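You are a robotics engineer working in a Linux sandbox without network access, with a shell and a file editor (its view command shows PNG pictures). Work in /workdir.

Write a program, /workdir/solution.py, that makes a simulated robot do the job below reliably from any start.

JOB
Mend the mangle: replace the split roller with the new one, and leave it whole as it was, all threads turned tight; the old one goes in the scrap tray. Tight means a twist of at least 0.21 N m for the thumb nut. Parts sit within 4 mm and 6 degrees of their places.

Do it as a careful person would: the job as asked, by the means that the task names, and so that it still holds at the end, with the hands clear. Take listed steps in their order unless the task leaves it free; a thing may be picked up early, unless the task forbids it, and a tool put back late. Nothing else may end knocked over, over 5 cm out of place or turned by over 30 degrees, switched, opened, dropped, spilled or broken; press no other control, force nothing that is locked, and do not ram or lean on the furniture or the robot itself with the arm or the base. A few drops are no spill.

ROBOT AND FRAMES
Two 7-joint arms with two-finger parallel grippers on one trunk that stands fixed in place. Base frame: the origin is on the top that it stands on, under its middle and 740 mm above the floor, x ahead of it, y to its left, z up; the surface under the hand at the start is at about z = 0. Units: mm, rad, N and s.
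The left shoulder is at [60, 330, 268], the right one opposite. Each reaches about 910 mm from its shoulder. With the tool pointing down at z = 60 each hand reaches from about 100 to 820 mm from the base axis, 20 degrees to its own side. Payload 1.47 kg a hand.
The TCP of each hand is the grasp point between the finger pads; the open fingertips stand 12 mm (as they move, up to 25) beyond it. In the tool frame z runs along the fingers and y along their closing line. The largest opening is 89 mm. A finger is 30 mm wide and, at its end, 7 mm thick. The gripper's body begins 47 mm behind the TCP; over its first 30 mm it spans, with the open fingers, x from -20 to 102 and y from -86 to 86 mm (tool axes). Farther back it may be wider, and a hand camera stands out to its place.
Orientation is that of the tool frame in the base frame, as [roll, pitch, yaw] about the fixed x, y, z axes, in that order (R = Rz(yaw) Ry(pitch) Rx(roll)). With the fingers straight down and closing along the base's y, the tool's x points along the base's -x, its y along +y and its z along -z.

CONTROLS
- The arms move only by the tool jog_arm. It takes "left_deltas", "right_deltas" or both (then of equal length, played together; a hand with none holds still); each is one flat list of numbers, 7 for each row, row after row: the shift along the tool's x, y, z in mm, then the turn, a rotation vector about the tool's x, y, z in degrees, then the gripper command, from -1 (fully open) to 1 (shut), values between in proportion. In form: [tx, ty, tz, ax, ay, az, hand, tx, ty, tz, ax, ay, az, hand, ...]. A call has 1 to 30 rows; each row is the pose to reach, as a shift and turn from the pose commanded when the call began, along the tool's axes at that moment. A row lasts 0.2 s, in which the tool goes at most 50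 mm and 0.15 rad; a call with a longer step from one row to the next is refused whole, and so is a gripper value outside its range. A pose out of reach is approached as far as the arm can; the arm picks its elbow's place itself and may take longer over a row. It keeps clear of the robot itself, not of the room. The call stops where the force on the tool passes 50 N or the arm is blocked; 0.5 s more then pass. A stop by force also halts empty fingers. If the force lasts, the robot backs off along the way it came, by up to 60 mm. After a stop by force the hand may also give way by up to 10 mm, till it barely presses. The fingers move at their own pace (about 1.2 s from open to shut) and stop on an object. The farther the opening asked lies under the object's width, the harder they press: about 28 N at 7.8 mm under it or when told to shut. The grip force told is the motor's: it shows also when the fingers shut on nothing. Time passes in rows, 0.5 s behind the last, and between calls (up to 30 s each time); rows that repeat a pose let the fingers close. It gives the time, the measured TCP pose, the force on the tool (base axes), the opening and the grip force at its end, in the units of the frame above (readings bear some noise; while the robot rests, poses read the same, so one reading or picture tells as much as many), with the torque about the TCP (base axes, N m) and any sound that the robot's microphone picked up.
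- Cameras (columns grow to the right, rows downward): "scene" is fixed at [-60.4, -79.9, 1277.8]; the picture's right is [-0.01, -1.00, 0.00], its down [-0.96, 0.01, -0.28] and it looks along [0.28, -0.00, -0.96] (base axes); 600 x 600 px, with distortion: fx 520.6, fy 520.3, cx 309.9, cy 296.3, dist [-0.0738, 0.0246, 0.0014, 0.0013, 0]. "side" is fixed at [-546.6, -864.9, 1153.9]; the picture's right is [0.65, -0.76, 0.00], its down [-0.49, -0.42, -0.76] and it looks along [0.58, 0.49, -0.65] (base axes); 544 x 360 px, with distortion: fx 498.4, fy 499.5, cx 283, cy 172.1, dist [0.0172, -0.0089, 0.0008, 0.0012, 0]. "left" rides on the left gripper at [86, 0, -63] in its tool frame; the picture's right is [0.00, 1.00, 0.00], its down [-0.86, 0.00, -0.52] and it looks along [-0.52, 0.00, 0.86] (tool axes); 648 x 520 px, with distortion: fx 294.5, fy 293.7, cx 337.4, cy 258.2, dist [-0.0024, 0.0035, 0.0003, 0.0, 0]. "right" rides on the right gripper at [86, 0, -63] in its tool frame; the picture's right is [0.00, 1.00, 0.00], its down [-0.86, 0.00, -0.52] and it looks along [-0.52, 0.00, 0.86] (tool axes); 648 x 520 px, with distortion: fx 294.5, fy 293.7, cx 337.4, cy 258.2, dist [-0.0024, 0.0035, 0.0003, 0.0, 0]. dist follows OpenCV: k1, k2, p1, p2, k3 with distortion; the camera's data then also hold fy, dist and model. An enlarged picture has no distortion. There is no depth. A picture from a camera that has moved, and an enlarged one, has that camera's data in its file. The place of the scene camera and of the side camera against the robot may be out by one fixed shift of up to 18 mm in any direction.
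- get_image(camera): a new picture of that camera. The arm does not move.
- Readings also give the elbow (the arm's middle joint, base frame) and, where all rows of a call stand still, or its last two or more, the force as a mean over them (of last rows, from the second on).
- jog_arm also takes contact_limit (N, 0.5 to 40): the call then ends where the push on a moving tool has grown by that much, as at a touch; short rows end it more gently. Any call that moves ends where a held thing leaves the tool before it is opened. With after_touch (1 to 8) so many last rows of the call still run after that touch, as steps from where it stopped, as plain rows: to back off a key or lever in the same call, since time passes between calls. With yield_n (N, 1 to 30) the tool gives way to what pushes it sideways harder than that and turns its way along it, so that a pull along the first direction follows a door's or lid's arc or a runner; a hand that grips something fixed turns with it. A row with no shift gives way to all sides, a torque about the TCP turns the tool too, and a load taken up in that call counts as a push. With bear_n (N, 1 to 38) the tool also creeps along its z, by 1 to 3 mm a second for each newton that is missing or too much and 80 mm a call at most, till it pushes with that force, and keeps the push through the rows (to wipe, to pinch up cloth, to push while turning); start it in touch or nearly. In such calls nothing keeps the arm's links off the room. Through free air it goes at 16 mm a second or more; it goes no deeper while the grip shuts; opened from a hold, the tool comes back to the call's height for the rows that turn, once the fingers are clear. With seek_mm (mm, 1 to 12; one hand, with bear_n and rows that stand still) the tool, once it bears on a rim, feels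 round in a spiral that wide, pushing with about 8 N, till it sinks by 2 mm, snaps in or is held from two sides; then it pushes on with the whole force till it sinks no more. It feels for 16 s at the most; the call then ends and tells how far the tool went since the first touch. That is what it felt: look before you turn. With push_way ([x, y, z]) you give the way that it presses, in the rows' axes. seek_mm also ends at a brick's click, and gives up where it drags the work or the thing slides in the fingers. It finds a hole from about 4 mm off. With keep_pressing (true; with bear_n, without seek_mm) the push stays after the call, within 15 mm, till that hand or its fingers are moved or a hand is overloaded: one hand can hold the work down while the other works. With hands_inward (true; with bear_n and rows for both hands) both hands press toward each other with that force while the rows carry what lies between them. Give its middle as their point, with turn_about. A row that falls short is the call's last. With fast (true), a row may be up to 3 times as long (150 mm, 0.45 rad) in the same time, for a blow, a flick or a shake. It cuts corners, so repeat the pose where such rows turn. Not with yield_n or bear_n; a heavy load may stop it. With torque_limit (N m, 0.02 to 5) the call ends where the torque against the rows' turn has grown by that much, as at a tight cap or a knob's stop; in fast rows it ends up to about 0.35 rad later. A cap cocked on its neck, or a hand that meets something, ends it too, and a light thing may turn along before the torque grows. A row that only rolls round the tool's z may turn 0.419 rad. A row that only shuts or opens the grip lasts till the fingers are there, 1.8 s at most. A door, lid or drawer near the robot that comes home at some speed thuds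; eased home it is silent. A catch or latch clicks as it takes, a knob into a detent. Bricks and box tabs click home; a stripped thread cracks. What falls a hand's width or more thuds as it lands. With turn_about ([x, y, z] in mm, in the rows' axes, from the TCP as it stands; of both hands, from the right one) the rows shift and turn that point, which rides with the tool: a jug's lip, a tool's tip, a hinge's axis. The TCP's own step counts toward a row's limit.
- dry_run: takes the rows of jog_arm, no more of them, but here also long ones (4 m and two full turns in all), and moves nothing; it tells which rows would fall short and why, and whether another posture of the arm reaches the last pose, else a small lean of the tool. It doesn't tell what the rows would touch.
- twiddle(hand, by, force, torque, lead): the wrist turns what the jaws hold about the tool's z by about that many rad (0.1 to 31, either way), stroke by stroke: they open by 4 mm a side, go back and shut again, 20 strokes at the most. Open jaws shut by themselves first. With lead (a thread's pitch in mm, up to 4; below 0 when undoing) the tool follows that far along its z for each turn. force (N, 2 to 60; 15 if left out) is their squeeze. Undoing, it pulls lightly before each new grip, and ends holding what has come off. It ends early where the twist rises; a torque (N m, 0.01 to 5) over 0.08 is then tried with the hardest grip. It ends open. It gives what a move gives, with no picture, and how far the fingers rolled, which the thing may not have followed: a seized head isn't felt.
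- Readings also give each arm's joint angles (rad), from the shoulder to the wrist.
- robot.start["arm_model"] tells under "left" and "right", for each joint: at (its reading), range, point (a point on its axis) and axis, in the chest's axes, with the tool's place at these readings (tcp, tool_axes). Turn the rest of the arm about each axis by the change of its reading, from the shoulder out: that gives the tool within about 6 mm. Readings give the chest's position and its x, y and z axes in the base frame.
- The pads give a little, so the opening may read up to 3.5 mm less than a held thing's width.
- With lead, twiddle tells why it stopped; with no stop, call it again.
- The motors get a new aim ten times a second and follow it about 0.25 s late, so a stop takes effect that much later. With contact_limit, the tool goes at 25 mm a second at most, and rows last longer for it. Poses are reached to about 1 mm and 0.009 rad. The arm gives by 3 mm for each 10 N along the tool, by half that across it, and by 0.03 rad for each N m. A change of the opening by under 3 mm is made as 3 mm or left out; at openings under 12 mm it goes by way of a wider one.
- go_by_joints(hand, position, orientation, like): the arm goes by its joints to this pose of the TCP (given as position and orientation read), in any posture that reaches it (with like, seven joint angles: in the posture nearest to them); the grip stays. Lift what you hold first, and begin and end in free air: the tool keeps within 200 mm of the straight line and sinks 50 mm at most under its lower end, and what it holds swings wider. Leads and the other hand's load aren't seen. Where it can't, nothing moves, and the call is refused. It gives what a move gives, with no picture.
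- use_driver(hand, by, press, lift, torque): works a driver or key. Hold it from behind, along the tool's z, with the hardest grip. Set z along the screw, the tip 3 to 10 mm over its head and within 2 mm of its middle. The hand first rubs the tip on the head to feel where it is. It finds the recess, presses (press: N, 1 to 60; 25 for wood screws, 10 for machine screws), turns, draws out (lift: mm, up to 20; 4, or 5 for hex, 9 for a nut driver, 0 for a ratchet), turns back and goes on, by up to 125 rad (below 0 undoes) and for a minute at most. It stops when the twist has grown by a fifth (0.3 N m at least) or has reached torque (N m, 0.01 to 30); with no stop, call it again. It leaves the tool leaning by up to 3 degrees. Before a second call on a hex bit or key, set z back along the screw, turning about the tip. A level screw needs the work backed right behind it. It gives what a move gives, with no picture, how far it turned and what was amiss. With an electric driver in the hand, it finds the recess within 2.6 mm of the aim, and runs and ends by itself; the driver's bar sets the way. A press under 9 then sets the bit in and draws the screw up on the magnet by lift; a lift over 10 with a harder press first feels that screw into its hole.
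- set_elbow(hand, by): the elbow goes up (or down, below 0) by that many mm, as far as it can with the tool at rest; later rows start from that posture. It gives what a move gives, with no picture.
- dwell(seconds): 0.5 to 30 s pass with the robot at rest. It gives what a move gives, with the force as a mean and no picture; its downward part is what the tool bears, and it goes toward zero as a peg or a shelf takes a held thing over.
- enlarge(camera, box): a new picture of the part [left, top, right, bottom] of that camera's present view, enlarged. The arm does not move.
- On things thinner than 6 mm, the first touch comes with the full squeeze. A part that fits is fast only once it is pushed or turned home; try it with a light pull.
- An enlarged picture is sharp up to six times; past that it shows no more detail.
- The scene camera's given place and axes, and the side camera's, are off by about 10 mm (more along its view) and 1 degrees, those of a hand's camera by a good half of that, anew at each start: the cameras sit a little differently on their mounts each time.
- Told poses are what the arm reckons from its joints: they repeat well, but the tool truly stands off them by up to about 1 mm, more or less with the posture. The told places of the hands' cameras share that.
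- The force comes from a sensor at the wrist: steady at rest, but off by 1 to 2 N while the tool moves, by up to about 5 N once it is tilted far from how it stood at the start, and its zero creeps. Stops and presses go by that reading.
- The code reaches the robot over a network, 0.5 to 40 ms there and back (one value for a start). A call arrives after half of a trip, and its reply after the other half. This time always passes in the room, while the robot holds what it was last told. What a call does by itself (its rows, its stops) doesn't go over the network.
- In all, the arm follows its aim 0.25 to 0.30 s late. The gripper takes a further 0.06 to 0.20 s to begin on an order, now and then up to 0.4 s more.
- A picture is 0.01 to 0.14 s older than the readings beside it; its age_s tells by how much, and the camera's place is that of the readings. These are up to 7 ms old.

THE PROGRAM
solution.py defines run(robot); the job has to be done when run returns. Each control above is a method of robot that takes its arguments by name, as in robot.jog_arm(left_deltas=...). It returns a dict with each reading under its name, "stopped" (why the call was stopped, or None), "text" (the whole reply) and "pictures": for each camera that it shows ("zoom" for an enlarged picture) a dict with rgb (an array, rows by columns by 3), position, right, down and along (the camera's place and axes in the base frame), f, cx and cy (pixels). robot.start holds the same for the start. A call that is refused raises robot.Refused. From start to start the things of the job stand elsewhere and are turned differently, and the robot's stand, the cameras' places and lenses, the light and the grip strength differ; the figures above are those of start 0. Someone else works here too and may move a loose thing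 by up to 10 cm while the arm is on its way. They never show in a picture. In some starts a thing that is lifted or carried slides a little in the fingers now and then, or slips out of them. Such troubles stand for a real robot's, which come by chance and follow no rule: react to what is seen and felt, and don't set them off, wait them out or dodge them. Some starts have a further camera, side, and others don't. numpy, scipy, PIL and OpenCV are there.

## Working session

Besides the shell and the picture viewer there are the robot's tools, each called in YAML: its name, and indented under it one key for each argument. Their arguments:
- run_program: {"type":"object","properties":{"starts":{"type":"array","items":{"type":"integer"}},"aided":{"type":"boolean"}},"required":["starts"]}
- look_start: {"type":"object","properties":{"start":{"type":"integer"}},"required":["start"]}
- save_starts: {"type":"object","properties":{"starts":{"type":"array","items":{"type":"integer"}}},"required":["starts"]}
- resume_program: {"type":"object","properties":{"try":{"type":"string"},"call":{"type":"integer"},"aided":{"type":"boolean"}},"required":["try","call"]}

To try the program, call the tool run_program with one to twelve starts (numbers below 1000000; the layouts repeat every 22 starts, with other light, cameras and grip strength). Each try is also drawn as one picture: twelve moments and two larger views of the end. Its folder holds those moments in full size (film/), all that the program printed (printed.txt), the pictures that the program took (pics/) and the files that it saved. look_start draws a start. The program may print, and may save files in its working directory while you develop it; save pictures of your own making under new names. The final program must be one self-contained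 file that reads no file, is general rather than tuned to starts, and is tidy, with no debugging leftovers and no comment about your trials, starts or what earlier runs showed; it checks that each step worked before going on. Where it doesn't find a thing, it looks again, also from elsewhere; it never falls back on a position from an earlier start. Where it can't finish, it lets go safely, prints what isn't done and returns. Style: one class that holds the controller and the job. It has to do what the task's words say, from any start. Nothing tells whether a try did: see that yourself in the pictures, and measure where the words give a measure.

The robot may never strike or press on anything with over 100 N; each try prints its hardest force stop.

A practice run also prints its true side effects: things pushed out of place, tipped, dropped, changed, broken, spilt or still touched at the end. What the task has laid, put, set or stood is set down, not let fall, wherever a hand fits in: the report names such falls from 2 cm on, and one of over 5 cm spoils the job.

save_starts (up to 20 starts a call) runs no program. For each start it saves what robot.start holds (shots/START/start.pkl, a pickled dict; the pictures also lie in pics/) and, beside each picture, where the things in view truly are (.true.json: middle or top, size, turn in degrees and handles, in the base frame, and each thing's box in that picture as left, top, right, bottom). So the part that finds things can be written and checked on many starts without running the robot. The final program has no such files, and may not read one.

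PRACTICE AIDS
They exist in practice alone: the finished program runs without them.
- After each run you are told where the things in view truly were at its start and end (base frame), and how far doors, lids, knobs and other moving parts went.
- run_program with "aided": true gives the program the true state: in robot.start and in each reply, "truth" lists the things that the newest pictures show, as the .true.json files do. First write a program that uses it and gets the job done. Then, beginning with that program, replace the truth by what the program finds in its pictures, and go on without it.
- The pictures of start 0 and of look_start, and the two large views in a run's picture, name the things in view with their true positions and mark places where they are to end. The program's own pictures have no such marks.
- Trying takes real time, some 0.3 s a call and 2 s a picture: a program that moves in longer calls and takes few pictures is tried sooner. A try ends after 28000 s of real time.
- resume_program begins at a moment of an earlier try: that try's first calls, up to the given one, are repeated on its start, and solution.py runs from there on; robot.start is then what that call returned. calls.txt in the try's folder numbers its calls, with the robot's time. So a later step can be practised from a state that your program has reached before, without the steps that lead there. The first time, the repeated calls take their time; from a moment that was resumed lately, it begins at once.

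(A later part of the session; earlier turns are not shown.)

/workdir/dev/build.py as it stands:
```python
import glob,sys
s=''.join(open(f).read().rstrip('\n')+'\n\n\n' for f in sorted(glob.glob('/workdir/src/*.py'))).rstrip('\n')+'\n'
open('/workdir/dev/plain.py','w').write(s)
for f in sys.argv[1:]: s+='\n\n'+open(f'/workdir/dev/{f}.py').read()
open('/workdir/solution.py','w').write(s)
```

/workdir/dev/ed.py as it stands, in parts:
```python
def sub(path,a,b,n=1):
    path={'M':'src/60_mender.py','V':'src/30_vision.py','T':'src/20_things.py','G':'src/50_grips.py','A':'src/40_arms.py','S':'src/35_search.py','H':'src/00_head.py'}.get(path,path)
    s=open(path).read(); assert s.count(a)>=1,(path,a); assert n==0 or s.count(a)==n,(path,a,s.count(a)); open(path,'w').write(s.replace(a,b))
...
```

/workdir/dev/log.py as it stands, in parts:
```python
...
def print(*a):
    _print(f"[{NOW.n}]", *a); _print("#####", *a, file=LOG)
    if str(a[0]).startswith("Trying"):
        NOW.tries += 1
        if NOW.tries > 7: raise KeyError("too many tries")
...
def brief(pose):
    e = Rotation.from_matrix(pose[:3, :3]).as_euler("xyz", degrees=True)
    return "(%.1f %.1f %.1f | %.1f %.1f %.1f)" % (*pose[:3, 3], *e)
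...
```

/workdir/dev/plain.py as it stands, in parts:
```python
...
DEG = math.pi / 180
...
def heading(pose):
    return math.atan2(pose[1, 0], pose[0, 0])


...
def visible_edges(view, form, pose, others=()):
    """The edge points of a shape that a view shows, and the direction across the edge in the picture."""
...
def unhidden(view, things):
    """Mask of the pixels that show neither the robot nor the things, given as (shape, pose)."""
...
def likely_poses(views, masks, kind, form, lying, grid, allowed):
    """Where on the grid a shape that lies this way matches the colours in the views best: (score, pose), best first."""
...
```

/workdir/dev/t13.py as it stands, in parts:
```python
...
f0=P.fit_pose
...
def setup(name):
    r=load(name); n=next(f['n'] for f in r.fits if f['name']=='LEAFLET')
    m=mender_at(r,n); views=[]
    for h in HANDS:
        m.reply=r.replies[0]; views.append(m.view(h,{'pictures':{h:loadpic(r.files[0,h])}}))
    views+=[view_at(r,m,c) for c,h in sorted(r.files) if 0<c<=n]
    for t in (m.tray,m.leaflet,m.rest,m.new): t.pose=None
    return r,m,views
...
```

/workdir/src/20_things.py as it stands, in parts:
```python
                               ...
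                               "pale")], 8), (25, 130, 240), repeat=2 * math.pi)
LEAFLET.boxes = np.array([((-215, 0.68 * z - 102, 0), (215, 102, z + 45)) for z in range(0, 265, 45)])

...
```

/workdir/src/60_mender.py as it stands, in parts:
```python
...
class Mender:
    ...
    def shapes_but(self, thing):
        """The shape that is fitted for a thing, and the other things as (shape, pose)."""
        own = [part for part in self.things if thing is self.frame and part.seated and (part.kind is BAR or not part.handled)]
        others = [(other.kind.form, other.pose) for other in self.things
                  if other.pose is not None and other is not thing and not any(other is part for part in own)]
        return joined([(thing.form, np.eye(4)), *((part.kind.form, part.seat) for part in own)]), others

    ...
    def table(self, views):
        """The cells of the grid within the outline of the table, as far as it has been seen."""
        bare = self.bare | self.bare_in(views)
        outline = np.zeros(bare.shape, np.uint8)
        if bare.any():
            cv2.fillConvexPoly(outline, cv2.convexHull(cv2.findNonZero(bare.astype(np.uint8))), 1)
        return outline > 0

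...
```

```bash
cd /workdir; sed -n 421,915p src/60_mender.py
```

```text
            self.doubt[[12, 13, 17], [12, 13, 17]] += np.square([8, 8, 0.03])
        gain = self.doubt @ slopes.T @ np.linalg.inv(slopes @ self.doubt @ slopes.T + noise)
        change = gain @ miss
        self.doubt -= gain @ slopes @ self.doubt
        for hand, six in zip(HANDS, (change[:6], change[6:12])):
            self.mounts[hand] = self.mounts[hand] @ pose_of(six)
        self.put_mangle(pivot @ pose_of(change[12:]) @ shift(z=-180))
        view.pose = view.tool @ self.mounts[view.hand]
        return True

    def measure(self, thing, view):
        """Measure a thing that isn't held in a view. Tells whether the view shows it; if not, it is sought."""
        whole = self.frame if thing.seated else thing
        if self.measure_mangle(view) if whole is self.frame else self.find(thing, [view], 150):
            return True
        self.seek(whole, [])
        return False

    def measure_load(self, part, view):
        """Find how a part lies in the fingers now: about as it was gripped, unless it has clearly slid."""
        tool, others, best = self.tool(part.hand), self.shapes_but(part)[1], None
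        for spread in ([1.5, 0.6, 0.6, 0.006, 0.004, 0.006], [6, 0.6, 6, 0.008, 0.2, 0.006], [14, 0.6, 8, 0.008, 0.08, 0.006]):
            fit = fit_pose([view], part.form, tool @ part.gripped, spread, tool @ shift(z=part.kind.depth), others)
            if best is None or fit.share > best.share + 0.08 and fit.hits.sum() > best.hits.sum():
                best, slid = fit, best is not None
        part.lost = best.share < 0.5
        if not part.lost:
            part.pose, part.held = best.pose, inverse(tool) @ best.pose
            part.gripped = part.held if slid else part.gripped

    def survey(self):
        """Find the things, calibrate both hand cameras on the mangle and map the bare table."""
        views = [self.view(hand, self.robot.start) for hand in HANDS]
        for hand in sorted(HANDS, key=lambda hand: -abs(self.tool(hand)[1, 3])):
            self.step_aside(hand)
        views += [self.look(hand) for hand in HANDS]
        self.seek(self.frame, views)
        for hand in HANDS[::-1] if self.frame.pose[1, 3] > 0 else HANDS:
            tried, good = [], 0
            while good < 3:
                view = self.look_at(moved(self.frame.pose, (0, 0, 150)), [hand], tried) if len(tried) < 7 else None
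                if view is None:
                    raise RuntimeError(f"the {hand} camera can't be calibrated on the mangle")
                tried.append(view)
                good += self.measure_mangle(view)
            views += tried
        for view in views:
            view.pose = view.tool @ self.mounts[view.hand]
        self.bare = self.bare_in(views)
        try:
            self.seek(self.leaflet, views)
        except RuntimeError as snag:
            print(f"Going on: {snag}.")
        self.seek(self.tray, views)
        self.seek(self.new, views)
        self.rest.pose = upright(*self.new.pose[:2, 3], 0, heading(self.new.pose))
        self.find(self.rest, views, 200)

    # ------------------------------------------------------------------------------ taking and putting

    def free_places(self, part, hand, rest):
        """Poses in which a part can rest on the table with room round it, with their costs."""
        free = self.bare.astype(np.uint8)
        origin = self.grid[0, 0, :2]
        for thing in self.things:
            if thing.pose is not None and thing is not part and not thing.seated:
                corners = moved(thing.pose, list(itertools.product(*np.c_[thing.kind.boxes[:, 0].min(0), thing.kind.boxes[:, 1].max(0)])))
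                outline = cv2.convexHull(np.rint((corners[:, :2] - origin) / 6).astype(np.int32))
                cv2.fillConvexPoly(free, outline, 0)
                cv2.polylines(free, [outline], True, 0, 13 if corners[:, 2].max() > 100 else 1)
        room = cv2.distanceTransform(free, cv2.DIST_L2, 5) * 6
        spots = self.grid[::4, ::4][room[::4, ::4] > 25]
        spine = np.linspace(-120, 120, 7) if is_long(part.kind) else np.zeros(1)
        reach = np.linalg.norm(spots[:, :2] - self.arms[hand].shoulder[:2], axis=1)
        far = np.linalg.norm(spots[:, :2] - moved(self.frame.pose, part.seat[:3, 3])[:2], axis=1)
        base = far / 110 + (np.maximum(reach - 540, 0) + np.maximum(260 - reach, 0) + np.maximum(160 - spots[:, 0], 0)) / 15
        places = []
        for yaw in heading(self.frame.pose) + np.arange(12) * 30 * DEG:
            cells = np.rint((spots[:, None, :2] + np.outer(spine, (math.cos(yaw), math.sin(yaw))) - origin) / 6).astype(int)
            cells = np.clip(cells, 0, np.array(room.shape[::-1]) - 1)
            costs = base + 4 * crowding(room[cells[..., 1], cells[..., 0]].min(1) - 12 - part.kind.boxes[:, 1, 1].max(), 60)
            for _ in range(4):
                if len(costs) and np.isfinite(costs.min()):
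                    spot = spots[costs.argmin()]
                    places.append((upright(*spot[:2], 0, yaw) @ rest, costs.min()))
                    costs = np.where(np.linalg.norm(spots - spot, axis=1) < 90, np.inf, costs)
        return places

    def endings(self, part, place, hand, grip, start):
        """Where a hand can put a part that it holds with a grip, as (cost, part's pose, height to hover at), best first."""
        kind, rest = part.kind, best_rest(part.kind, grip)
        if place is None:
            ends = self.free_places(part, hand, rest)
            if part.hand and part.origin is not None:
                ends.append((part.origin, 60.0))
        else:
            seat = place.pose @ (part.seat if place is self.frame else TRAY_SEAT)
            ends = [(pose, 0.0) for pose in same_seats(kind, seat)]
        if not ends:
            return []
        hover = 60 if place is None else 130 if place is self.tray else hover_height(kind) - part.seat[2, 3]
        chains = [[raised(pose @ grip, by) for by in (4 * (place is None), 25, hover)] for pose, _ in ends]
        if place is None and tilt(rest) > 0.1:
            next_grip = righting_grips(kind, rest)[0][0]
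            chains = [[backed(pose @ next_grip, 10), *chain] for chain, (pose, _) in zip(chains, ends)]
        costs = self.handiness(hand, chains, kind.width + 12, part)
        found = [(cost + extra + travel_time(start, chain[-1]), pose, hover)
                 for cost, chain, (pose, extra) in zip(costs, chains, ends) if np.isfinite(cost)]
        return sorted(found, key=lambda ending: ending[0])

    def turning_cost(self, part, hand):
        """About the seconds that a hand loses in changing its grip while it turns a nut."""
        grip = grips_of(NUT, False)[0][0]
        chains = [[pose @ grip] for pose in same_seats(NUT, self.frame.pose @ part.seat)]
        return 150 / (np.isfinite(self.handiness(hand, chains, NUT.width + 10, part)).sum() + 0.1)

    def takings(self, part, place):
        """The ways to take a part, best first. Those that aren't direct can only bring it to the table."""
        kind, toppled, found = part.kind, len(part.kind.rests) > 1 and tilt(part.pose) > 0.5, []
        lift = hover_height(kind) - part.seat[2, 3] if part.seated else 60
        for tilted, hand in itertools.product((False,) if toppled else (False, True), HANDS):
            if hand == HANDS[0] and any(taking.direct and taking.cost < 40 for taking in found):
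                break
            grips = righting_grips(kind, part.pose) if toppled else grips_of(kind, tilted)
            poses = [(part.pose, 0)] if toppled else same_poses(kind, part.pose, tilted)
            options = [(index, pose @ grip, cost + extra) for index, (grip, cost) in enumerate(grips) for pose, extra in poses]
            chains = [[backed(tool, 80), backed(tool, 25), tool, raised(tool, lift)] for _, tool, _ in options]
            costs = self.handiness(hand, chains, kind.width + 12, part) + [cost for _, _, cost in options]
            if kind is NUT and not toppled and (part.seated or place is self.frame):
                costs += self.turning_cost(part, hand)
            onward = {}
            for number in np.argsort(costs)[:min(16, np.isfinite(costs).sum())]:
                (index, tool, _), chain = options[number], chains[number]
                if index not in onward:
                    ends = [] if toppled and kind is not SPRING else self.endings(part, place, hand, grips[index][0], chain[-1])
                    onward[index] = (ends or self.endings(part, None, hand, grips[index][0], chain[-1]), bool(ends))
                ends, direct = onward[index]
                if ends:
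                    found.append(Record(cost=costs[number] + self.start_cost(hand, chain[0]) + ends[0][0] + 40 * (not direct), hand=hand,
                                        grip=inverse(part.pose) @ tool, held=inverse(grips[index][0]), chain=chain, lift=lift, direct=direct))
        return sorted(found, key=lambda taking: taking.cost)

    def approach(self, part, place):
        """Bring a hand over a part and look at it. Gives the way to take it, and the tool's pose for that."""
        for _ in range(4):
            for taking in self.takings(part, place)[:6]:
                hand, chain = taking.hand, taking.chain
                self.openings[hand] = part.kind.width + 12
                peeks = [chain[0] @ shift(x=60 - part.kind.along)] * (is_long(part.kind) and not part.seated)
                if any(self.go(hand, start, chain, part) for start in (*peeks, chain[0])):
                    break
                self.shunned.append((hand, chain[0]))
            else:
                self.seek(self.frame if part.seated else part, [])
                continue
            planned = part.pose
            if self.measure(part, self.look(hand)) and is_near(part.kind, planned, part.pose, 15, 0.2):
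                tool = aligned(part.kind, part.pose, planned) @ taking.grip
                if self.in_reach(hand, self.rows_to(hand, [backed(tool, 30), tool, raised(tool, taking.lift)])):
                    return taking, tool
                self.shunned.append((hand, chain[0]))
        raise RuntimeError(f"no hand gets to the {part.name}")

    def has_stayed(self, part, view):
        """Whether a view shows a loose part where it was seen last."""
        before, others = part.pose, self.shapes_but(part)[1]
        if fit_pose([view], part.form, before, [1.5, 1.5, 1, 0.01, 0.01, 0.02], others=others).share > 0.65:
            return True
        return self.find(part, [view], 150) and is_near(part.kind, before, part.pose, 5, 0.12)

    def take(self, part, place):
        """Grip a part and lift it clear. Tells whether it can go to the place with that grip."""
        taking, tool = self.approach(part, place)
        hand, kind = taking.hand, part.kind
        over = backed(tool, kind.depth + 14 + kind.boxes[:, 1, 2].max() - kind.pinch)
        self.move(hand, backed(tool, 70), over)
        if self.move(hand, tool, step=5, contact_limit=5) and gap(self.tool(hand), tool)[0] > 2.5:
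            raise RuntimeError(f"the fingers met something on their way to the {part.name}")
        if not part.seated and not self.has_stayed(part, self.look(hand)):
            raise RuntimeError(f"the {part.name} isn't between the fingers")
        free = self.force(hand)
        self.grip(hand, 0)
        if not -4.5 < self.reply[hand + "_width"] - kind.width < 2.5:
            raise RuntimeError(f"the fingers missed the {part.name}")
        part.hand, part.gripped, part.held = hand, taking.held, taking.held
        part.handled, part.origin = True, None if part.seated else part.pose
        if part.seated:
            self.give_way(hand, free)
            if kind is NUT:
                self.unscrew(part)
            self.draw_out(part)
        else:
            self.rise(hand, taking.lift, step=20)
        return taking.direct

    def draw_out(self, part):
        """Lift a part out of the mangle, gently while it is guided."""
        hand, kind = part.hand, part.kind
        part.seated = False
        self.check_load(hand)
        for _ in range(4):
            if not self.rise(hand, max(1, kind.entry + 5 - part.pose[2, 3]), step=5, contact_limit=kind.weight + 8):
                self.rise(hand, hover_height(kind) - part.pose[2, 3], step=25)
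                return
            self.move(hand, shift(*np.clip(0.17 * self.force(hand)[:2], -1.5, 1.5), -1) @ self.aims[hand])
        part.seated = True
        raise RuntimeError(f"the {part.name} sticks in the mangle")

    def peeks(self, part, hover, place):
        """Poses at or beside a hover pose from which the camera sees a place past a held part, best first."""
        def cost(tool):
            view = Record(**vars(self.last_view))
            view.pose = tool @ self.mounts[part.hand]
            view.covers = [(finger_shape(part.kind.width), tool), (part.kind.form, tool @ part.held)]
            count = len(visible_edges(view, place.kind.form, place.pose).index)
            return travel_time(self.tool(part.hand), tool) + 2 * travel_time(tool, hover) + max(0, 250 - count) / 10

        offsets = [(0, 0, 0)] * (not is_long(part.kind)) + list(itertools.product((-85, 35, 155), (-170, -75, 75, 170), (0, 60)))
        return sorted((shift(*moved(turn(z=heading(hover)), offset)) @ hover for offset in offsets), key=cost)[:8]

    def carry(self, part, place):
        """Bring a held part near its place and look at both. Gives the part's pose there, as the picture shows it."""
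        hand = part.hand
        for _ in range(4):
            grip = inverse(part.held)
            for _, end, hover in self.endings(part, place, hand, grip, self.tool(hand))[:8]:
                chain = [raised(end @ grip, hover), end @ grip]
                if any(self.go(hand, start, chain, part) for start in (self.peeks(part, chain[0], place) if place else chain[:1])):
                    break
            else:
                raise RuntimeError(f"the {hand} hand finds no way with the {part.name}")
            view = self.look(hand)
            self.measure_load(part, view)
            if place is not None:
                if part.lost:
                    raise RuntimeError(f"the {part.name} doesn't lie in the fingers as it should")
                planned = place.pose
                if not (self.measure(place, view) and is_near(place.kind, planned, place.pose, 15, 0.1)):
                    continue
                end = place.pose @ inverse(planned) @ end
            if gap(grip, inverse(part.held))[1] < 0.1:
                return end, hover
        raise RuntimeError(f"the {part.name} can't be aimed at its place")

    def let_go(self, part):
        """Open the fingers and draw them back."""
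        hand, part.hand = part.hand, None
        self.grip(hand, part.kind.width + 12)
        self.move(hand, backed(self.aims[hand], 12), backed(self.aims[hand], 80), step=35)

    def set_down(self, part, place):
        """Set a held part down on the table or in the tray."""
        hand = part.hand
        end, hover = self.carry(part, place)
        goal = end @ inverse(part.held)
        doubt = 25 * part.lost
        self.move(hand, raised(goal, hover), raised(goal, (36 if place else 12) + doubt), step=30)
        height = self.lower(hand, goal, 6, 3)
        if height is None or height > 3.5 + doubt:
            self.move(hand, raised(goal, hover), step=25)
            self.bare &= np.linalg.norm(self.grid - end[:3, 3] * (1, 1, 0), axis=2) > (0 if place else 40)
            raise RuntimeError(f"the {part.name} found no even ground")
        self.let_go(part)
        part.pose = end
        if place is self.tray:
            view = self.look(hand)
            if self.measure(part, view) and (np.abs(moved(inverse(place.pose), part.pose[:3, 3])) > (22, 34, 34)).any():
                raise RuntimeError(f"the {part.name} doesn't lie in the tray")

    def refit(self, part):
        """Put a held part into its seat in the mangle, and look whether it sits. Where it catches, try beside."""
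        hand, kind = part.hand, part.kind
        for attempt, (x, y) in enumerate(((0, 0), (0, 0), (1, 0), (-1, 0), (0, 1), (0, -1), (0, 0), (1.5, 1), (-1.5, -1))):
            if attempt % 5 == 1 or attempt == 0:
                end = self.carry(part, self.frame)[0]
            else:
                self.measure_load(part, self.look(hand))
            if self.feel_in(part, end @ shift(x * kind.play, y * kind.play) @ inverse(part.held)):
                break
            self.draw_out(part)
        else:
            raise RuntimeError(f"the {part.name} won't go into its seat")
        part.seated = True
        if kind is NUT:
            self.screw_on(part)
        self.let_go(part)
        self.put_mangle(self.frame.pose)
        self.check_seat(part, self.look(hand))

    def feel_in(self, part, goal):
        """Lower a part into its seat, or a nut onto the start of its thread. Where it rubs or catches on the way, it
        goes on from a little beside. Tells whether it got there."""
        hand, kind = part.hand, part.kind
        entry = kind.entry - part.seat[2, 3]
        self.move(hand, raised(goal, hover_height(kind) - part.seat[2, 3]))
        self.move(hand, raised(goal, entry + 3), step=15)
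        goal, free = raised(goal, thread_height(part.turns)), self.force(hand)
        nudges = [BLOCK_LEAN, shift(x=0.6)] * (kind is BLOCK) + [shift(x=0.6), shift(x=-0.6), shift(y=0.6), shift(y=-0.6)]
        before, height = np.inf, self.lower(hand, goal, 3.5, 4)
        while height is not None and height > 2 and kind is not NUT:
            tool, aside = self.tool(hand), np.clip(0.2 * (self.force(hand) - free)[:2], -0.7, 0.7)
            goal = upright(*tool[:2, 3] + aside, goal[2, 3], heading(tool @ inverse(goal))) @ shift(*-goal[:3, 3]) @ goal
            if height > before - 2:
                if height > entry - 5 or not nudges:
                    break
                goal = goal @ part.held @ nudges.pop(0) @ inverse(part.held)
            self.move(hand, raised(goal, height + 1))
            before, height = height, self.lower(hand, goal, 4.5, 8)
        if kind is NUT and height is not None and height > 2:
            self.jog(hand, [[0] * 7], bear_n=6, seek_mm=3)
            height = self.tool(hand)[2, 3] - goal[2, 3]
        return height is not None and height < 2

    def sits(self, part, view):
        """Whether a view shows a part in its seat, and not over or beside it."""
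        seat, others = raised(self.frame.pose @ part.seat, thread_height(part.turns)), self.shapes_but(part)[1]
        close, loose = (fit_pose([view], part.kind.form, seat, spread, seat, others)
                        for spread in ([1.5, 1.5, 0.7, 0.004, 0.004, 0.015], [3, 3, 4, 0.03, 0.03, 0.03]))
        found = raised(loose.pose, max(0.0, seat[2, 3] - loose.pose[2, 3]))
        return close.share > 0.5 and (is_near(part.kind, seat, found, 3.6, 5 * DEG) or loose.share < close.share + 0.1)

    def check_seat(self, part, view):
        if self.measure(part, view) and not self.sits(part, view):
            raise RuntimeError(f"the {part.name} doesn't sit in its place")

    # ---------------------------------------------------------------------------------------- nuts

    def swing(self, part):
        """The span over which the hand that holds a nut can roll: its heading in the middle, and the roll to each side."""
        hand, arm, limits = part.hand, self.arms[part.hand], []
        for way in (-1, 1):
            rolls = way * 0.2 * np.arange(1, 30)
            angles, reached = follow(arm, self.angles(hand), [[self.tool(hand) @ turn(z=roll) for roll in rolls]])
            at_hand, at_arm = self.clearance(hand, angles, NUT.width + 10, part)
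            count, spare = int(np.cumprod(reached & (at_hand > 0) & (at_arm > 0)).sum()), 0
            while count and not self.in_reach(hand, [[0, 0, 0, 0, 0, roll, NUT.width + 10] for roll in rolls[:count]]):
                count, spare = count - 1, 1
            limits.append(way * 0.2 * max(0, count - spare))
        low, high = np.array(limits) * 5.78 / max(5.78, limits[1] - limits[0])
        return Record(middle=heading(self.tool(hand)) - (low + high) / 2, half=(high - low) / 2)

    def rolled(self, part, span):
        return wrapped(span.middle - heading(self.tool(part.hand)))

    def stroke(self, part, span, angle, pace=0.417, **limit):
        """Turn a nut along its thread by an angle, or by the whole span if that is less. Where the span ends too soon, the
        hand first lets go and rolls back. Tells whether the limit ended the stroke."""
        def shares(roll, step):
            return np.linspace(0, 1, math.ceil(abs(roll) / step) + 1)

        if span.half < 0.35:
            raise RuntimeError(f"the {part.hand} hand has no room to turn the {part.name}")
        now, forth = self.rolled(part, span), np.clip(angle, -2 * span.half, 2 * span.half)
        back = np.clip(now + forth, -span.half, span.half) - forth - now
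        back *= abs(back) > 0.03
        sink = thread_height(part.turns) - thread_height(part.turns - forth / (2 * math.pi))
        rows = [[0, 0, 0, 0, 0, back * share, NUT.width + 10] for share in shares(back, 0.417)] if back else []
        rows += [[0, 0, sink * share, 0, 0, back + forth * share, 0] for share in shares(forth, pace)]
        stopped = self.jog(part.hand, rows, **limit)
        if self.fell_short():
            span.half = min(span.half, abs(self.rolled(part, span))) - 0.2
        if self.reply[part.hand + "_width"] < NUT.width + 4:
            part.turns -= (self.rolled(part, span) - now - back) / (2 * math.pi)
        return stopped

    def unscrew(self, part):
        """Turn a gripped nut off its thread, till it follows a light pull."""
        hand, span = part.hand, self.swing(part)
        for _ in range(math.ceil(36 / max(span.half, 0.3))):
            self.stroke(part, span, -2 * math.pi * max(0.4, THREAD_TURNS + 0.2 - part.turns))
            if part.turns > THREAD_TURNS:
                height = self.tool(hand)[2, 3]
                stopped = self.jog(hand, [[0, 0, -by, 0, 0, 0, 0] for by in range(5)], contact_limit=5)
                if not stopped and self.tool(hand)[2, 3] > height + 2:
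                    return
                self.jog(hand, [[0, 0, self.tool(hand)[2, 3] - height + 1, 0, 0, 0, 0]])
        raise RuntimeError(f"the {part.name} won't come off its thread")

    def screw_on(self, part):
        """Turn a nut that stands on the start of its thread down, slowly near its seat, and tighten it."""
        span, part.turns = self.swing(part), THREAD_TURNS
        angle, pace = span.half - self.rolled(part, span), 0.417
        for _ in range(10 + math.ceil(36 / max(span.half, 0.3))):
            if self.stroke(part, span, angle, pace, torque_limit=0.1) and self.tighten(part, span):
                if part.turns > 2:
                    raise RuntimeError(f"the {part.name} jams on its thread")
                part.turns = 0.0
                return
            angle, pace = (2 * math.pi * (part.turns - 0.15), 0.417) if part.turns > 0.25 else (1.8, 0.1)
        raise RuntimeError(f"the {part.name} turns without coming tight")

    def tighten(self, part, span):
        """Roll back for a fresh grip on a nut, and turn it on in small steps. Tells whether it held against the twist
        in two of them."""
        hand, now = part.hand, self.rolled(part, span)
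        back = np.clip(span.half - 1.1, -span.half, now) - now
        self.jog(hand, [[0, 0, 0, 0, 0, back * share / 3, NUT.width + 10] for share in range(4)])
        slack, twists = self.reply[hand + "_ft_torque"][2], [0.0, 0.0]
        self.grip(hand, 0)
        for _ in range(int(min(1.1, 2 * span.half) / 0.05)):
            self.jog(hand, [[0, 0, 0, 0, 0, 0.05, 0]])
            twists = sorted([*twists, self.reply[hand + "_ft_torque"][2] - slack])[-2:]
            if twists[0] > WANTED_TWIST:
                break
        return twists[0] > TIGHT_TWIST + 0.04

    # ----------------------------------------------------------------------------------------- job

    def back_off(self, part):
        """After a step that failed: leave a seated part where it is, and lift a hand that is among the things."""
        if part.hand and part.seated:
            self.let_go(part)
        for hand in HANDS:
            if self.aims[hand][2, 3] < 330:
                if not self.load(hand):
                    self.grip(hand, max(self.openings[hand], part.kind.width + 12))
                lifts = [(raised if self.load(hand) else backed)(self.aims[hand], by) for by in (25, 50, 75)]
                if self.in_reach(hand, self.rows_to(hand, lifts)):
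                    self.drive(hand, lifts)

    def recover(self, part):
        """Find a part that has slipped: back in its seat, if it slipped over that, or else on the table."""
        seat = self.frame.pose @ part.seat
        view = self.look_at(seat[:3, 3], HANDS, height=340) if math.dist(part.pose[:2, 3], seat[:2, 3]) < 20 else None
        if view and self.measure_mangle(view) and self.sits(part, view):
            part.seated, part.lost = True, False
            self.put_mangle(self.frame.pose)
        else:
            self.seek(part, [])

    def lies_free(self, part):
        """Whether a part lies where it is in the way of no other thing."""
        points = moved(part.pose, part.form.corners)
        return all(room_to_boxes(points, np.zeros(len(points)), thing.kind.boxes, thing.pose).min() > 25
                   for thing in self.things if thing is not part and thing.pose is not None)

    def bring(self, part, place):
        """Bring a part into the mangle, into the tray or, with no place, onto the table. A grip with which that fails
        twice is given up: the part is set down on the table and taken afresh."""
        failed, chances = False, 0
        for _ in range(10):
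            try:
                if failed:
                    failed = False
                    self.back_off(part)
                if part.lost and not part.hand:
                    self.recover(part)
                    if place is None and self.lies_free(part):
                        return
                if not part.hand:
                    chances = 2 * self.take(part, place)
                goal, chances = place if chances > 0 else None, chances - 1
                if goal is self.frame:
                    self.refit(part)
                else:
                    self.set_down(part, goal)
                if goal is place:
                    return
            except RuntimeError as snag:
                print(f"Trying again: {snag}.")
                failed = True
        raise RuntimeError(f"the {part.name} couldn't be brought to its place")

    def mend(self):
        steps = [(part, None, "take off the " + part.name) for part in self.stack]
        steps += [(self.old, self.tray, "scrap the split roller"), (self.new, self.frame, "put in the new roller")]
        steps += [(part, self.frame, "put back the " + part.name) for part in self.stack[::-1]]
        try:
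            self.survey()
            while steps:
                self.bring(*steps[0][:2])
                print(f"Done: {steps.pop(0)[2]}.")
        except (RuntimeError, self.robot.Refused) as snag:
            print(f"Stopped: {snag}. Not done: {', '.join(step[2] for step in steps)}.")
        self.finish()

    def finish(self):
        """Leave nothing in the hands, and take them clear of the work."""
        for part in self.things:
            try:
                if part.hand:
                    self.back_off(part)
                if part.hand:
                    self.bring(part, None)
            except (RuntimeError, self.robot.Refused) as snag:
                print(f"The {part.name} couldn't be set down: {snag}.")
        for hand in HANDS:
            try:
                self.step_aside(hand)
            except (RuntimeError, self.robot.Refused) as snag:
                print(f"The {hand} hand isn't aside: {snag}.")


def run(robot):
    Mender(robot).mend()
```

```bash
cd /workdir; cat dev/t12.py; echo ------; cat dev/t13.py; echo -----; cat dev/t5.py; echo ----; cat dev/rec.py; ls runs | tail -30; cat dev/ed.py
```

```text
import sys,warnings,re; warnings.simplefilter('ignore'); sys.path.insert(0,'/workdir/dev')
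from t5 import *
cv2.setNumThreads(1)
LAST=[]
f0=P.fit_pose
def g(*a,**k):
    fit=f0(*a,**k); LAST.append(fit); return fit
P.fit_pose=g
def tops(pose):
    near=[f.share*min(1,f.count/60) for f in LAST if pose is not None and np.linalg.norm(f.pose[:2,3]-pose[:2,3])<20]; far=[f.share*min(1,f.count/60) for f in LAST if pose is None or np.linalg.norm(f.pose[:2,3]-pose[:2,3])>=20]
    LAST.clear(); return '%.2f/%.2f'%(max(near+[0]),max(far+[0]))
for name in sys.argv[1:]:
    r=load(name); n=next(f['n'] for f in r.fits if f['name']=='LEAFLET')
    m=mender_at(r,n); T={t['name']:t for t in r.replies[0]['truth']}
    views=[]
    for h in HANDS:
        m.reply=r.replies[0]; views.append(m.view(h,{'pictures':{h:loadpic(r.files[0,h])}}))
    views+=[view_at(r,m,c) for c,h in sorted(r.files) if 0<c<=n]
    for t in (m.tray,m.leaflet,m.rest,m.new): t.pose=None
    out=name[-3:]; t0=time.time()
    ok=m.find(m.leaflet,views); out+=f' leaflet {ok and m.leaflet.pose[:2,3].round()} {tops(m.leaflet.pose)}'
    ok=m.find(m.tray,views); out+=f" tray {ok and (m.tray.pose[:2,3]-T['scrap']['top'][:2]).round(1)} {tops(m.tray.pose)}"
    ok=m.find(m.new,views); out+=f" new {ok and (m.new.pose[:3,3]-T['new roller']['centre']).round(1)} {tops(m.new.pose)}"
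    if ok:
        m.rest.pose=upright(*m.new.pose[:2,3],0,heading(m.new.pose)); ok=m.find(m.rest,views,200); out+=f' rest {ok and m.rest.pose[:2,3].round()} {tops(m.rest.pose)}'
    out+=' %.0fs'%(time.time()-t0)
    for c in sorted({f['n'] for f in r.fits if f['name']=='TRAY' and f['n']>140})[:1]:
        p=m.tray.pose; m=mender_at(r,c); m.tray.pose=p if p is not None else m.tray.pose; v=view_at(r,m,c); ok=m.find(m.tray,[v],150); out+=f" close {ok and (m.tray.pose[:2,3]-T['scrap']['top'][:2]).round(1)} {tops(m.tray.pose)}"
    print(out,flush=True)
------
import sys,warnings,re; warnings.simplefilter('ignore'); sys.path.insert(0,'/workdir/dev')
from t5 import *
LAST=[]
f0=P.fit_pose
def g(views,form,pose,spread,pivot=None,others=(),sweep=True):
    fit=f0(views,form,pose,spread,pivot,others,sweep); LAST.append((fit,views[0],form,others)); return fit
P.fit_pose=g
def draw(e,scale=1):
    fit,v,form,others=e; im=cv2.resize(v.rgb,None,fx=scale,fy=scale,interpolation=cv2.INTER_CUBIC)
    for (x,y,_),h in zip(fit.places,fit.hits): cv2.circle(im,(int((x+.5)*scale*16-8),int((y+.5)*scale*16-8)),16,(0,0,255) if h else (255,0,0),-1,cv2.LINE_AA,4)
    cv2.putText(im,'%.2f n%d %s'%(fit.share,fit.count,brief(fit.pose)),(3,14),0,0.45,(255,255,0),1); return im
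def setup(name):
    r=load(name); n=next(f['n'] for f in r.fits if f['name']=='LEAFLET')
    m=mender_at(r,n); views=[]
    for h in HANDS:
        m.reply=r.replies[0]; views.append(m.view(h,{'pictures':{h:loadpic(r.files[0,h])}}))
    views+=[view_at(r,m,c) for c,h in sorted(r.files) if 0<c<=n]
    for t in (m.tray,m.leaflet,m.rest,m.new): t.pose=None
    return r,m,views
def best():
    e=max(LAST,key=lambda e:e[0].share*min(1,e[0].count/60)); LAST.clear(); return e
if __name__=='__main__':
    ims=[]
    r,m,views=setup('018_start111'); m.find(m.leaflet,views); ims.append(draw(best()))
    for s in (103,104):
        r,m,views=setup(f'018_start{s}'); m.find(m.leaflet,views); LAST.clear(); m.find(m.tray,views); ims.append(draw(best()))
    c=min(f['n'] for f in r.fits if f['name']=='TRAY' and f['n']>140); p=m.tray.pose; m=mender_at(r,c); m.tray.pose=p; v=view_at(r,m,c); m.find(m.tray,[v],150); ims.append(draw(best()))
    sheet(ims,2)
-----
import sys,time; sys.path.insert(0,'/workdir/dev')
import rec, pickle, plain as P
from rec import *
def mender_at(r,n):
    st={**r.replies[0],'pictures':{h:loadpic(f'{r.dir}/pics/000_{h}.png') for h in HANDS}}
    m=P.Mender(Record(start=st)); d=pickle.loads(r.states[n])
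    m.bare=np.unpackbits(d.pop('bare'))[:m.bare.size].reshape(m.bare.shape)>0
    for t,s in zip(m.things,d.pop('things')): t.__dict__.update(s)
    m.__dict__.update(d); m.reply=reading(r,n); return m
def view_at(r,m,c):
    h=r.replies[c-r.first]['kw']['camera']; m.reply=reading(r,c); return m.view(h,{'pictures':{h:loadpic(r.files[c,h])}})
def brief(pose): return "(%.1f %.1f %.1f | %.1f %.1f %.1f)"%(*pose[:3,3],*Rotation.from_matrix(pose[:3,:3]).as_euler("xyz",degrees=True))
def verbose():
    f=P.fit_pose
    def g(*a,**k):
        fit=f(*a,**k); print('     fit',brief(fit.pose),'%.2f'%fit.share,fit.count); return fit
    P.fit_pose=g
if __name__=='__main__':
    import warnings; warnings.simplefilter('ignore')
    r=load('014'); verbose()
    for c in (169,177,179,181,184):
        m=mender_at(r,176); v=view_at(r,m,c); t=time.time(); b=m.things[9]
        print(c,m.find(b,[v],150),brief(b.pose),'%.1f s'%(time.time()-t))
----
import sys,pickle,glob,json,numpy as np,cv2
sys.path.insert(0,'/workdir/dev')
from plain import *
from util import loadpic
np.set_printoptions(precision=2,suppress=True,linewidth=200)
def load(name):
    d=glob.glob(f'/workdir/runs/{name}*')[0]; r=Record(**pickle.load(open(d+'/record.pkl','rb'))); r.dir=d
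    first=r.replies[0].get('first',0)
    files=sorted((f for f in glob.glob(d+'/pics/*.png') if not f.split('/')[-1].startswith('000')),key=lambda f:int(f.split('/')[-1].split('_')[0]))
    calls=[i+first for i,x in enumerate(r.replies) if x.get('name') in('get_image','enlarge')]
    files=files[len(files)-len(calls):]
    r.files={(c,r.replies[c-first]['kw']['camera']):f for c,f in zip(calls,files)}
    for h in HANDS: r.files[0,h]=f'{d}/pics/000_{h}.png'
    r.first=first
    return r
def tool_of(x,h):
    p=shift(*x[h+'_position']); p[:3,:3]=Rotation.from_euler('xyz',x[h+'_orientation']).as_matrix(); return p
def reading(r,c):
    c-=r.first
    while 'left_position' not in r.replies[c]: c-=1
    return r.replies[c]
def overlay(r,f,scale=1.5,crop=False,k=0):
    c,h,pose,px,out=f['views'][k]; v=view_of(loadpic(r.files[c,h]))
    im=cv2.resize(v.rgb,None,fx=scale,fy=scale,interpolation=cv2.INTER_CUBIC)
    for q,o in zip(px,out): cv2.circle(im,tuple(int(v) for v in np.rint(((q+0.5)*scale-0.5)*16)),12,(255,0,0) if o else (255,0,255),-1,cv2.LINE_AA,4)
    if crop and len(px):
        a=np.maximum((px.min(0)-25)*scale,0).astype(int); b=((px.max(0)+25)*scale).astype(int); im=im[a[1]:b[1],a[0]:b[0]].copy()
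    cv2.putText(im,'%d %s %s %.2f n%d'%(c,f['name'],f['who'][-8:],f['share'],f['count']),(3,14),0,0.5,(255,255,0),1)
    return im
def sheet(ims,cols,path='/workdir/pics/m.png'):
    h=max(i.shape[0] for i in ims); w=max(i.shape[1] for i in ims); ims=[np.pad(i,((0,h-i.shape[0]),(0,w-i.shape[1]),(0,0))) for i in ims]
    while len(ims)%cols: ims.append(ims[0]*0)
    cv2.imwrite(path,np.vstack([np.hstack(ims[i:i+cols]) for i in range(0,len(ims),cols)])[:,:,::-1])
if __name__=='__main__':
    r=load(sys.argv[1]); scale=float(sys.argv[2]); cols=int(sys.argv[3]); ims=[]
    for a in sys.argv[4:]:
        c,_,name=a.partition(':'); crop=name.endswith('+'); name=name.rstrip('+')
        fs=[f for f in r.fits if f['n']==int(c) and f['name'].startswith(name)]
        if fs:
            f=max(fs,key=lambda f:f['share']); ims+=[overlay(r,f,scale,crop,k) for k in range(len(f['views']))]
        else: ims.append(cv2.resize(loadpic([v for k,v in r.files.items() if k[0]==int(c)][0])['rgb'],None,fx=scale,fy=scale))
    sheet(ims,cols)
007_start16
008_start16
009_start0
009_start1
009_start2
009_start7
010_start12
010_start16
011_start4
012_start4
013_start4
014_start4
015_start4
016_start4
017_start2
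017_start6
017_start7
018_start100
018_start101
018_start102
018_start103
018_start104
018_start105
018_start106
018_start107
018_start108
018_start109
018_start110
018_start111
019_start101
def sub(path,a,b,n=1):
    path={'M':'src/60_mender.py','V':'src/30_vision.py','T':'src/20_things.py','G':'src/50_grips.py','A':'src/40_arms.py','S':'src/35_search.py','H':'src/00_head.py'}.get(path,path)
    s=open(path).read(); assert s.count(a)>=1,(path,a); assert n==0 or s.count(a)==n,(path,a,s.count(a)); open(path,'w').write(s.replace(a,b))
def method(name,text,path='src/60_mender.py'):
    import re
    s=open(path).read(); m=re.search(r'    def %s\(.*?(?=\n\n    (def |# ---|@)|\n\n\ndef )'%name,s,re.S); assert m,name
    open(path,'w').write(s[:m.start()]+text.strip('\n')+s[m.end():])
```

```bash
cd /workdir; python3 - <<'E'
import sys; sys.path.insert(0,'dev')
from ed import *
sub('T','LEAFLET.boxes = ','LEAFLET.rests = [np.eye(4)]\nLEAFLET.boxes = ')
E
python3 dev/build.py; cat > dev/t14.py <<'E'
import sys,warnings,re; warnings.simplefilter('ignore'); sys.path.insert(0,'/workdir/dev')
from t13 import *
cv2.setNumThreads(1)
def test(name):
    r,m,views=setup(name); T={t['name']:t for t in r.replies[0]['truth']}
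    for thing in (m.leaflet,m.tray):
        kind=thing.kind; form,others=m.shapes_but(thing)
        masks=[unhidden(v,others) for v in views]
        gs=likely_poses(views,masks,kind,form,kind.rests[0],m.grid,m.table(views))
        print(name,thing.name, T['scrap']['top'][:2] if thing is m.tray else '')
        best=None
        for sc,g in gs:
            rk=sorted(views,key=lambda v:len(visible_edges(v,form,g,others).index)/np.linalg.norm(v.pose[:3,3]-g[:3,3]))
            out='   %.2f %s'%(sc,brief(g))
            for n in (2,4):
                t=time.time(); p=g
                f=f0(rk[-n:],form,p,[20,20,1.5,0.003,0.003,0.08],p,others)
                f2=f0(rk[-n:],form,f.pose,[12,12,2,0.005,0.005,0.03],f.pose,others)
                out+='  || %s %.2f>%.2f n%d'%(' '.join('%.0f'%x for x in [*f2.pose[:3,3],heading(f2.pose)/DEG]),f.share,f2.share,f2.count)
            if best is None or f2.share>best.share: best=f2
            print(out,flush=True)
        thing.pose=best.pose
for name in sys.argv[1:]: test(name)
E
(python3 dev/t14.py 018_start10{0,1,2,3,4,5} > /tmp/a.txt &  python3 dev/t14.py 018_start1{06,07,08,09,10,11} > /tmp/b.txt; wait); cat /tmp/a.txt /tmp/b.txt
```

```text
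018_start100 leaflet 
   0.18 (886.0 294.0 0.0 | 0.0 0.0 0.0)  || 914 312 -4 -0 0.63>0.64 n269  || 906 309 1 0 0.52>0.62 n400
018_start100 scrap tray [180.0, 50.0]
   0.52 (172.0 60.0 0.0 | 0.0 0.0 96.0)  || 183 52 -4 95 0.67>0.71 n578  || 182 52 -4 95 0.58>0.58 n1195
   0.38 (178.0 0.0 0.0 | 0.0 0.0 96.0)  || 184 47 -1 95 0.63>0.74 n559  || 182 53 -4 95 0.71>0.73 n1047
018_start101 leaflet 
   0.25 (592.0 -300.0 0.0 | 0.0 0.0 -90.0)  || 609 -301 3 -90 0.61>0.62 n316  || 611 -302 -0 -90 0.47>0.57 n564
   0.19 (592.0 -360.0 0.0 | 0.0 0.0 -90.0)  || 609 -357 -1 -90 0.43>0.43 n313  || 612 -357 -5 -90 0.46>0.45 n538
   0.19 (592.0 -240.0 0.0 | 0.0 0.0 -90.0)  || 610 -243 2 -90 0.41>0.42 n307  || 612 -249 -3 -91 0.38>0.40 n577
018_start101 scrap tray [338.0, 480.0]
   0.40 (346.0 480.0 0.0 | 0.0 0.0 0.0)  || 336 481 -2 3 0.73>0.73 n622  || 339 481 -4 3 0.67>0.69 n1093
   0.27 (286.0 474.0 0.0 | 0.0 0.0 6.0)  || 336 481 -2 3 0.72>0.73 n622  || 339 481 -4 3 0.54>0.68 n1092
   0.25 (406.0 480.0 0.0 | 0.0 0.0 0.0)  || 410 485 -2 3 0.38>0.38 n645  || 426 486 -3 3 0.37>0.37 n979
018_start102 leaflet 
   0.21 (550.0 -444.0 0.0 | 0.0 0.0 -90.0)  || 563 -449 -3 -90 0.67>0.69 n258  || 563 -448 -1 -90 0.54>0.56 n420
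   0.18 (220.0 252.0 0.0 | 0.0 0.0 174.0)  || 219 254 -0 175 0.36>0.40 n223  || 222 254 -1 174 0.22>0.25 n468
   0.16 (550.0 -384.0 0.0 | 0.0 0.0 -90.0)  || 563 -396 -4 -90 0.43>0.40 n283  || 563 -396 -1 -90 0.36>0.35 n460
018_start102 scrap tray [300.0, 367.0]
   0.40 (304.0 390.0 0.0 | 0.0 0.0 174.0)  || 295 377 6 175 0.54>0.57 n615  || 299 369 -6 175 0.59>0.60 n1138
   0.26 (364.0 390.0 0.0 | 0.0 0.0 174.0)  || 302 367 -8 175 0.29>0.56 n631  || 343 365 -6 175 0.29>0.32 n1098
   0.25 (622.0 -294.0 0.0 | 0.0 0.0 0.0)  || 627 -269 1 3 0.31>0.29 n434  || 627 -293 1 0 0.40>0.40 n803
018_start103 leaflet 
   0.25 (550.0 -468.0 0.0 | 0.0 0.0 -90.0)  || 566 -471 -1 -89 0.77>0.76 n278  || 566 -471 -1 -89 0.68>0.67 n442
   0.19 (550.0 -408.0 0.0 | 0.0 0.0 -90.0)  || 565 -419 0 -89 0.47>0.46 n283  || 567 -421 -5 -89 0.37>0.41 n481
   0.16 (346.0 246.0 0.0 | 0.0 0.0 -162.0)  || 331 234 7 -162 0.37>0.38 n266  || 331 233 6 -162 0.30>0.34 n496
018_start103 scrap tray [318.0, 364.0]
   0.37 (322.0 396.0 0.0 | 0.0 0.0 18.0)  || 319 366 -5 19 0.72>0.70 n586  || 321 366 -5 19 0.63>0.61 n1010
   0.26 (172.0 354.0 0.0 | 0.0 0.0 12.0)  || 179 361 2 10 0.27>0.25 n432  || 206 327 -6 19 0.42>0.41 n695
   0.24 (628.0 -318.0 0.0 | 0.0 0.0 0.0)  || 624 -295 1 -0 0.38>0.38 n456  || 619 -315 -1 2 0.39>0.40 n858
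018_start104 leaflet 
   0.18 (886.0 294.0 0.0 | 0.0 0.0 0.0)  || 906 317 -4 0 0.85>0.83 n185  || 906 317 -5 0 0.84>0.85 n350
018_start104 scrap tray [143.0, 45.0]
   0.43 (124.0 54.0 0.0 | 0.0 0.0 84.0)  || 143 44 -4 85 0.74>0.76 n471  || 143 45 -4 86 0.72>0.71 n988
   0.30 (874.0 30.0 0.0 | 0.0 0.0 90.0)  || 882 88 -1 90 0.38>0.41 n426  || 882 78 -2 91 0.36>0.37 n909
   0.30 (118.0 -6.0 0.0 | 0.0 0.0 84.0)  || 143 44 -4 85 0.57>0.76 n471  || 143 45 -4 86 0.72>0.71 n988
018_start105 leaflet 
   0.20 (544.0 -348.0 0.0 | 0.0 0.0 -90.0)  || 561 -351 5 -90 0.56>0.60 n257  || 562 -351 1 -90 0.52>0.53 n430
   0.17 (172.0 -390.0 0.0 | 0.0 0.0 -180.0)  || 216 -394 -2 -179 0.43>0.45 n225  || 213 -393 -3 -179 0.37>0.41 n367
   0.17 (406.0 -390.0 0.0 | 0.0 0.0 -180.0)  || 405 -384 1 179 0.32>0.31 n272  || 404 -383 0 179 0.30>0.32 n391
018_start105 scrap tray [317.0, 445.0]
   0.47 (322.0 468.0 0.0 | 0.0 0.0 174.0)  || 314 449 -4 173 0.61>0.63 n744  || 317 449 -7 173 0.65>0.68 n1241
   0.29 (382.0 462.0 0.0 | 0.0 0.0 174.0)  || 324 447 -3 173 0.37>0.55 n743  || 365 442 -6 173 0.40>0.43 n1217
018_start106 leaflet 
   0.25 (550.0 -546.0 0.0 | 0.0 0.0 -90.0)  || 562 -550 1 -90 0.65>0.65 n272  || 562 -550 1 -90 0.62>0.63 n406
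   0.18 (550.0 -486.0 0.0 | 0.0 0.0 -90.0)  || 562 -497 1 -90 0.43>0.43 n275  || 564 -498 -3 -90 0.48>0.47 n435
   0.16 (550.0 -606.0 0.0 | 0.0 0.0 -90.0)  || 562 -597 2 -90 0.49>0.49 n269  || 562 -604 1 -90 0.50>0.50 n399
018_start106 scrap tray [312.0, 268.0]
   0.42 (316.0 294.0 0.0 | 0.0 0.0 156.0)  || 313 269 -6 158 0.68>0.70 n531  || 311 269 -5 158 0.70>0.71 n1005
   0.29 (376.0 270.0 0.0 | 0.0 0.0 156.0)  || 313 269 -6 158 0.69>0.70 n531  || 312 269 -5 158 0.47>0.71 n1008
   0.26 (622.0 -396.0 0.0 | 0.0 0.0 0.0)  || 626 -395 2 -0 0.36>0.36 n473  || 624 -394 3 -1 0.37>0.38 n776
018_start107 leaflet 
   0.23 (550.0 -546.0 0.0 | 0.0 0.0 -90.0)  || 565 -555 -1 -90 0.66>0.67 n261  || 565 -555 0 -90 0.68>0.70 n405
   0.20 (550.0 -486.0 0.0 | 0.0 0.0 -90.0)  || 568 -503 -8 -90 0.40>0.46 n269  || 568 -503 -7 -90 0.48>0.52 n414
   0.16 (550.0 -606.0 0.0 | 0.0 0.0 -90.0)  || 567 -600 -7 -90 0.54>0.54 n277  || 564 -607 1 -90 0.51>0.51 n415
018_start107 scrap tray [310.0, 217.0]
   0.43 (316.0 234.0 0.0 | 0.0 0.0 174.0)  || 308 219 -7 169 0.67>0.73 n593  || 309 219 -6 169 0.61>0.63 n1162
   0.27 (376.0 228.0 0.0 | 0.0 0.0 168.0)  || 373 206 -7 169 0.38>0.41 n610  || 369 203 -1 169 0.38>0.39 n1178
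018_start108 leaflet 
   0.25 (544.0 -450.0 0.0 | 0.0 0.0 -90.0)  || 562 -453 1 -90 0.71>0.71 n279  || 560 -453 1 -90 0.50>0.50 n434
   0.17 (544.0 -390.0 0.0 | 0.0 0.0 -90.0)  || 561 -398 2 -90 0.42>0.42 n290  || 561 -399 -0 -90 0.30>0.31 n468
   0.16 (544.0 -510.0 0.0 | 0.0 0.0 -90.0)  || 562 -503 -1 -90 0.51>0.52 n266  || 561 -505 0 -90 0.37>0.38 n407
018_start108 scrap tray [312.0, 276.0]
   0.46 (322.0 288.0 0.0 | 0.0 0.0 174.0)  || 312 276 -4 170 0.73>0.72 n507  || 312 277 -7 170 0.71>0.73 n1095
   0.29 (262.0 300.0 0.0 | 0.0 0.0 174.0)  || 312 277 -7 170 0.60>0.73 n551  || 312 277 -7 170 0.60>0.73 n1095
   0.29 (172.0 306.0 0.0 | 0.0 0.0 168.0)  || 154 307 -7 168 0.36>0.34 n483  || 160 304 -7 170 0.35>0.36 n837
018_start109 leaflet 
   0.23 (556.0 -354.0 0.0 | 0.0 0.0 -90.0)  || 570 -357 1 -90 0.67>0.67 n296  || 571 -357 0 -90 0.54>0.55 n470
   0.18 (376.0 -390.0 0.0 | 0.0 0.0 -180.0)  || 406 -384 -4 179 0.26>0.29 n308  || 400 -366 -5 -180 0.37>0.38 n464
   0.18 (190.0 -390.0 0.0 | 0.0 0.0 -180.0)  || 207 -389 -7 179 0.41>0.40 n259  || 217 -390 -5 178 0.33>0.35 n387
018_start109 scrap tray [294.0, 456.0]
   0.45 (298.0 480.0 0.0 | 0.0 0.0 174.0)  || 293 458 -6 173 0.76>0.77 n620  || 293 458 -7 173 0.74>0.74 n1061
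   0.29 (358.0 474.0 0.0 | 0.0 0.0 174.0)  || 292 458 -7 173 0.56>0.74 n572  || 361 449 -6 173 0.43>0.44 n1037
   0.27 (238.0 486.0 0.0 | 0.0 0.0 174.0)  || 296 449 1 173 0.64>0.69 n616  || 293 458 -7 173 0.60>0.74 n1061
018_start110 leaflet 
   0.22 (544.0 -432.0 0.0 | 0.0 0.0 -90.0)  || 562 -451 1 -90 0.71>0.72 n272  || 563 -451 0 -90 0.71>0.71 n437
   0.17 (544.0 -372.0 0.0 | 0.0 0.0 -90.0)  || 562 -348 1 -90 0.37>0.38 n306  || 564 -351 -4 -90 0.33>0.37 n521
   0.17 (406.0 402.0 0.0 | 0.0 0.0 -6.0)  || 458 409 0 -5 0.45>0.40 n300  || 413 420 3 -5 0.39>0.39 n418
018_start110 scrap tray [345.0, 371.0]
   0.38 (352.0 366.0 0.0 | 0.0 0.0 174.0)  || 344 370 -4 175 0.66>0.66 n679  || 343 370 -4 175 0.70>0.70 n1210
   0.25 (304.0 402.0 0.0 | 0.0 0.0 174.0)  || 345 370 -5 175 0.65>0.65 n680  || 343 370 -4 175 0.57>0.70 n1210
   0.25 (628.0 -294.0 0.0 | 0.0 0.0 0.0)  || 625 -315 1 -9 0.28>0.33 n331  || 627 -294 -1 0 0.38>0.39 n753
018_start111 leaflet 
   0.29 (448.0 -324.0 0.0 | 0.0 0.0 90.0)  || 445 -349 -2 92 0.32>0.35 n289  || 449 -373 -1 93 0.36>0.39 n387
   0.28 (448.0 -264.0 0.0 | 0.0 0.0 90.0)  || 443 -287 -1 92 0.35>0.36 n305  || 448 -317 -2 92 0.38>0.40 n425
   0.25 (448.0 -402.0 0.0 | 0.0 0.0 90.0)  || 461 -381 0 96 0.30>0.34 n289  || 459 -399 1 96 0.38>0.39 n425
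018_start111 scrap tray [370.0, 516.0]
   0.48 (376.0 540.0 0.0 | 0.0 0.0 174.0)  || 369 517 -6 174 0.64>0.63 n682  || 369 518 -5 174 0.69>0.69 n1353
   0.31 (316.0 546.0 0.0 | 0.0 0.0 174.0)  || 369 518 -4 174 0.54>0.65 n677  || 369 518 -5 174 0.60>0.69 n1353
   0.30 (436.0 534.0 0.0 | 0.0 0.0 174.0)  || 422 514 -6 173 0.34>0.34 n667  || 400 514 -5 174 0.41>0.45 n1346
```

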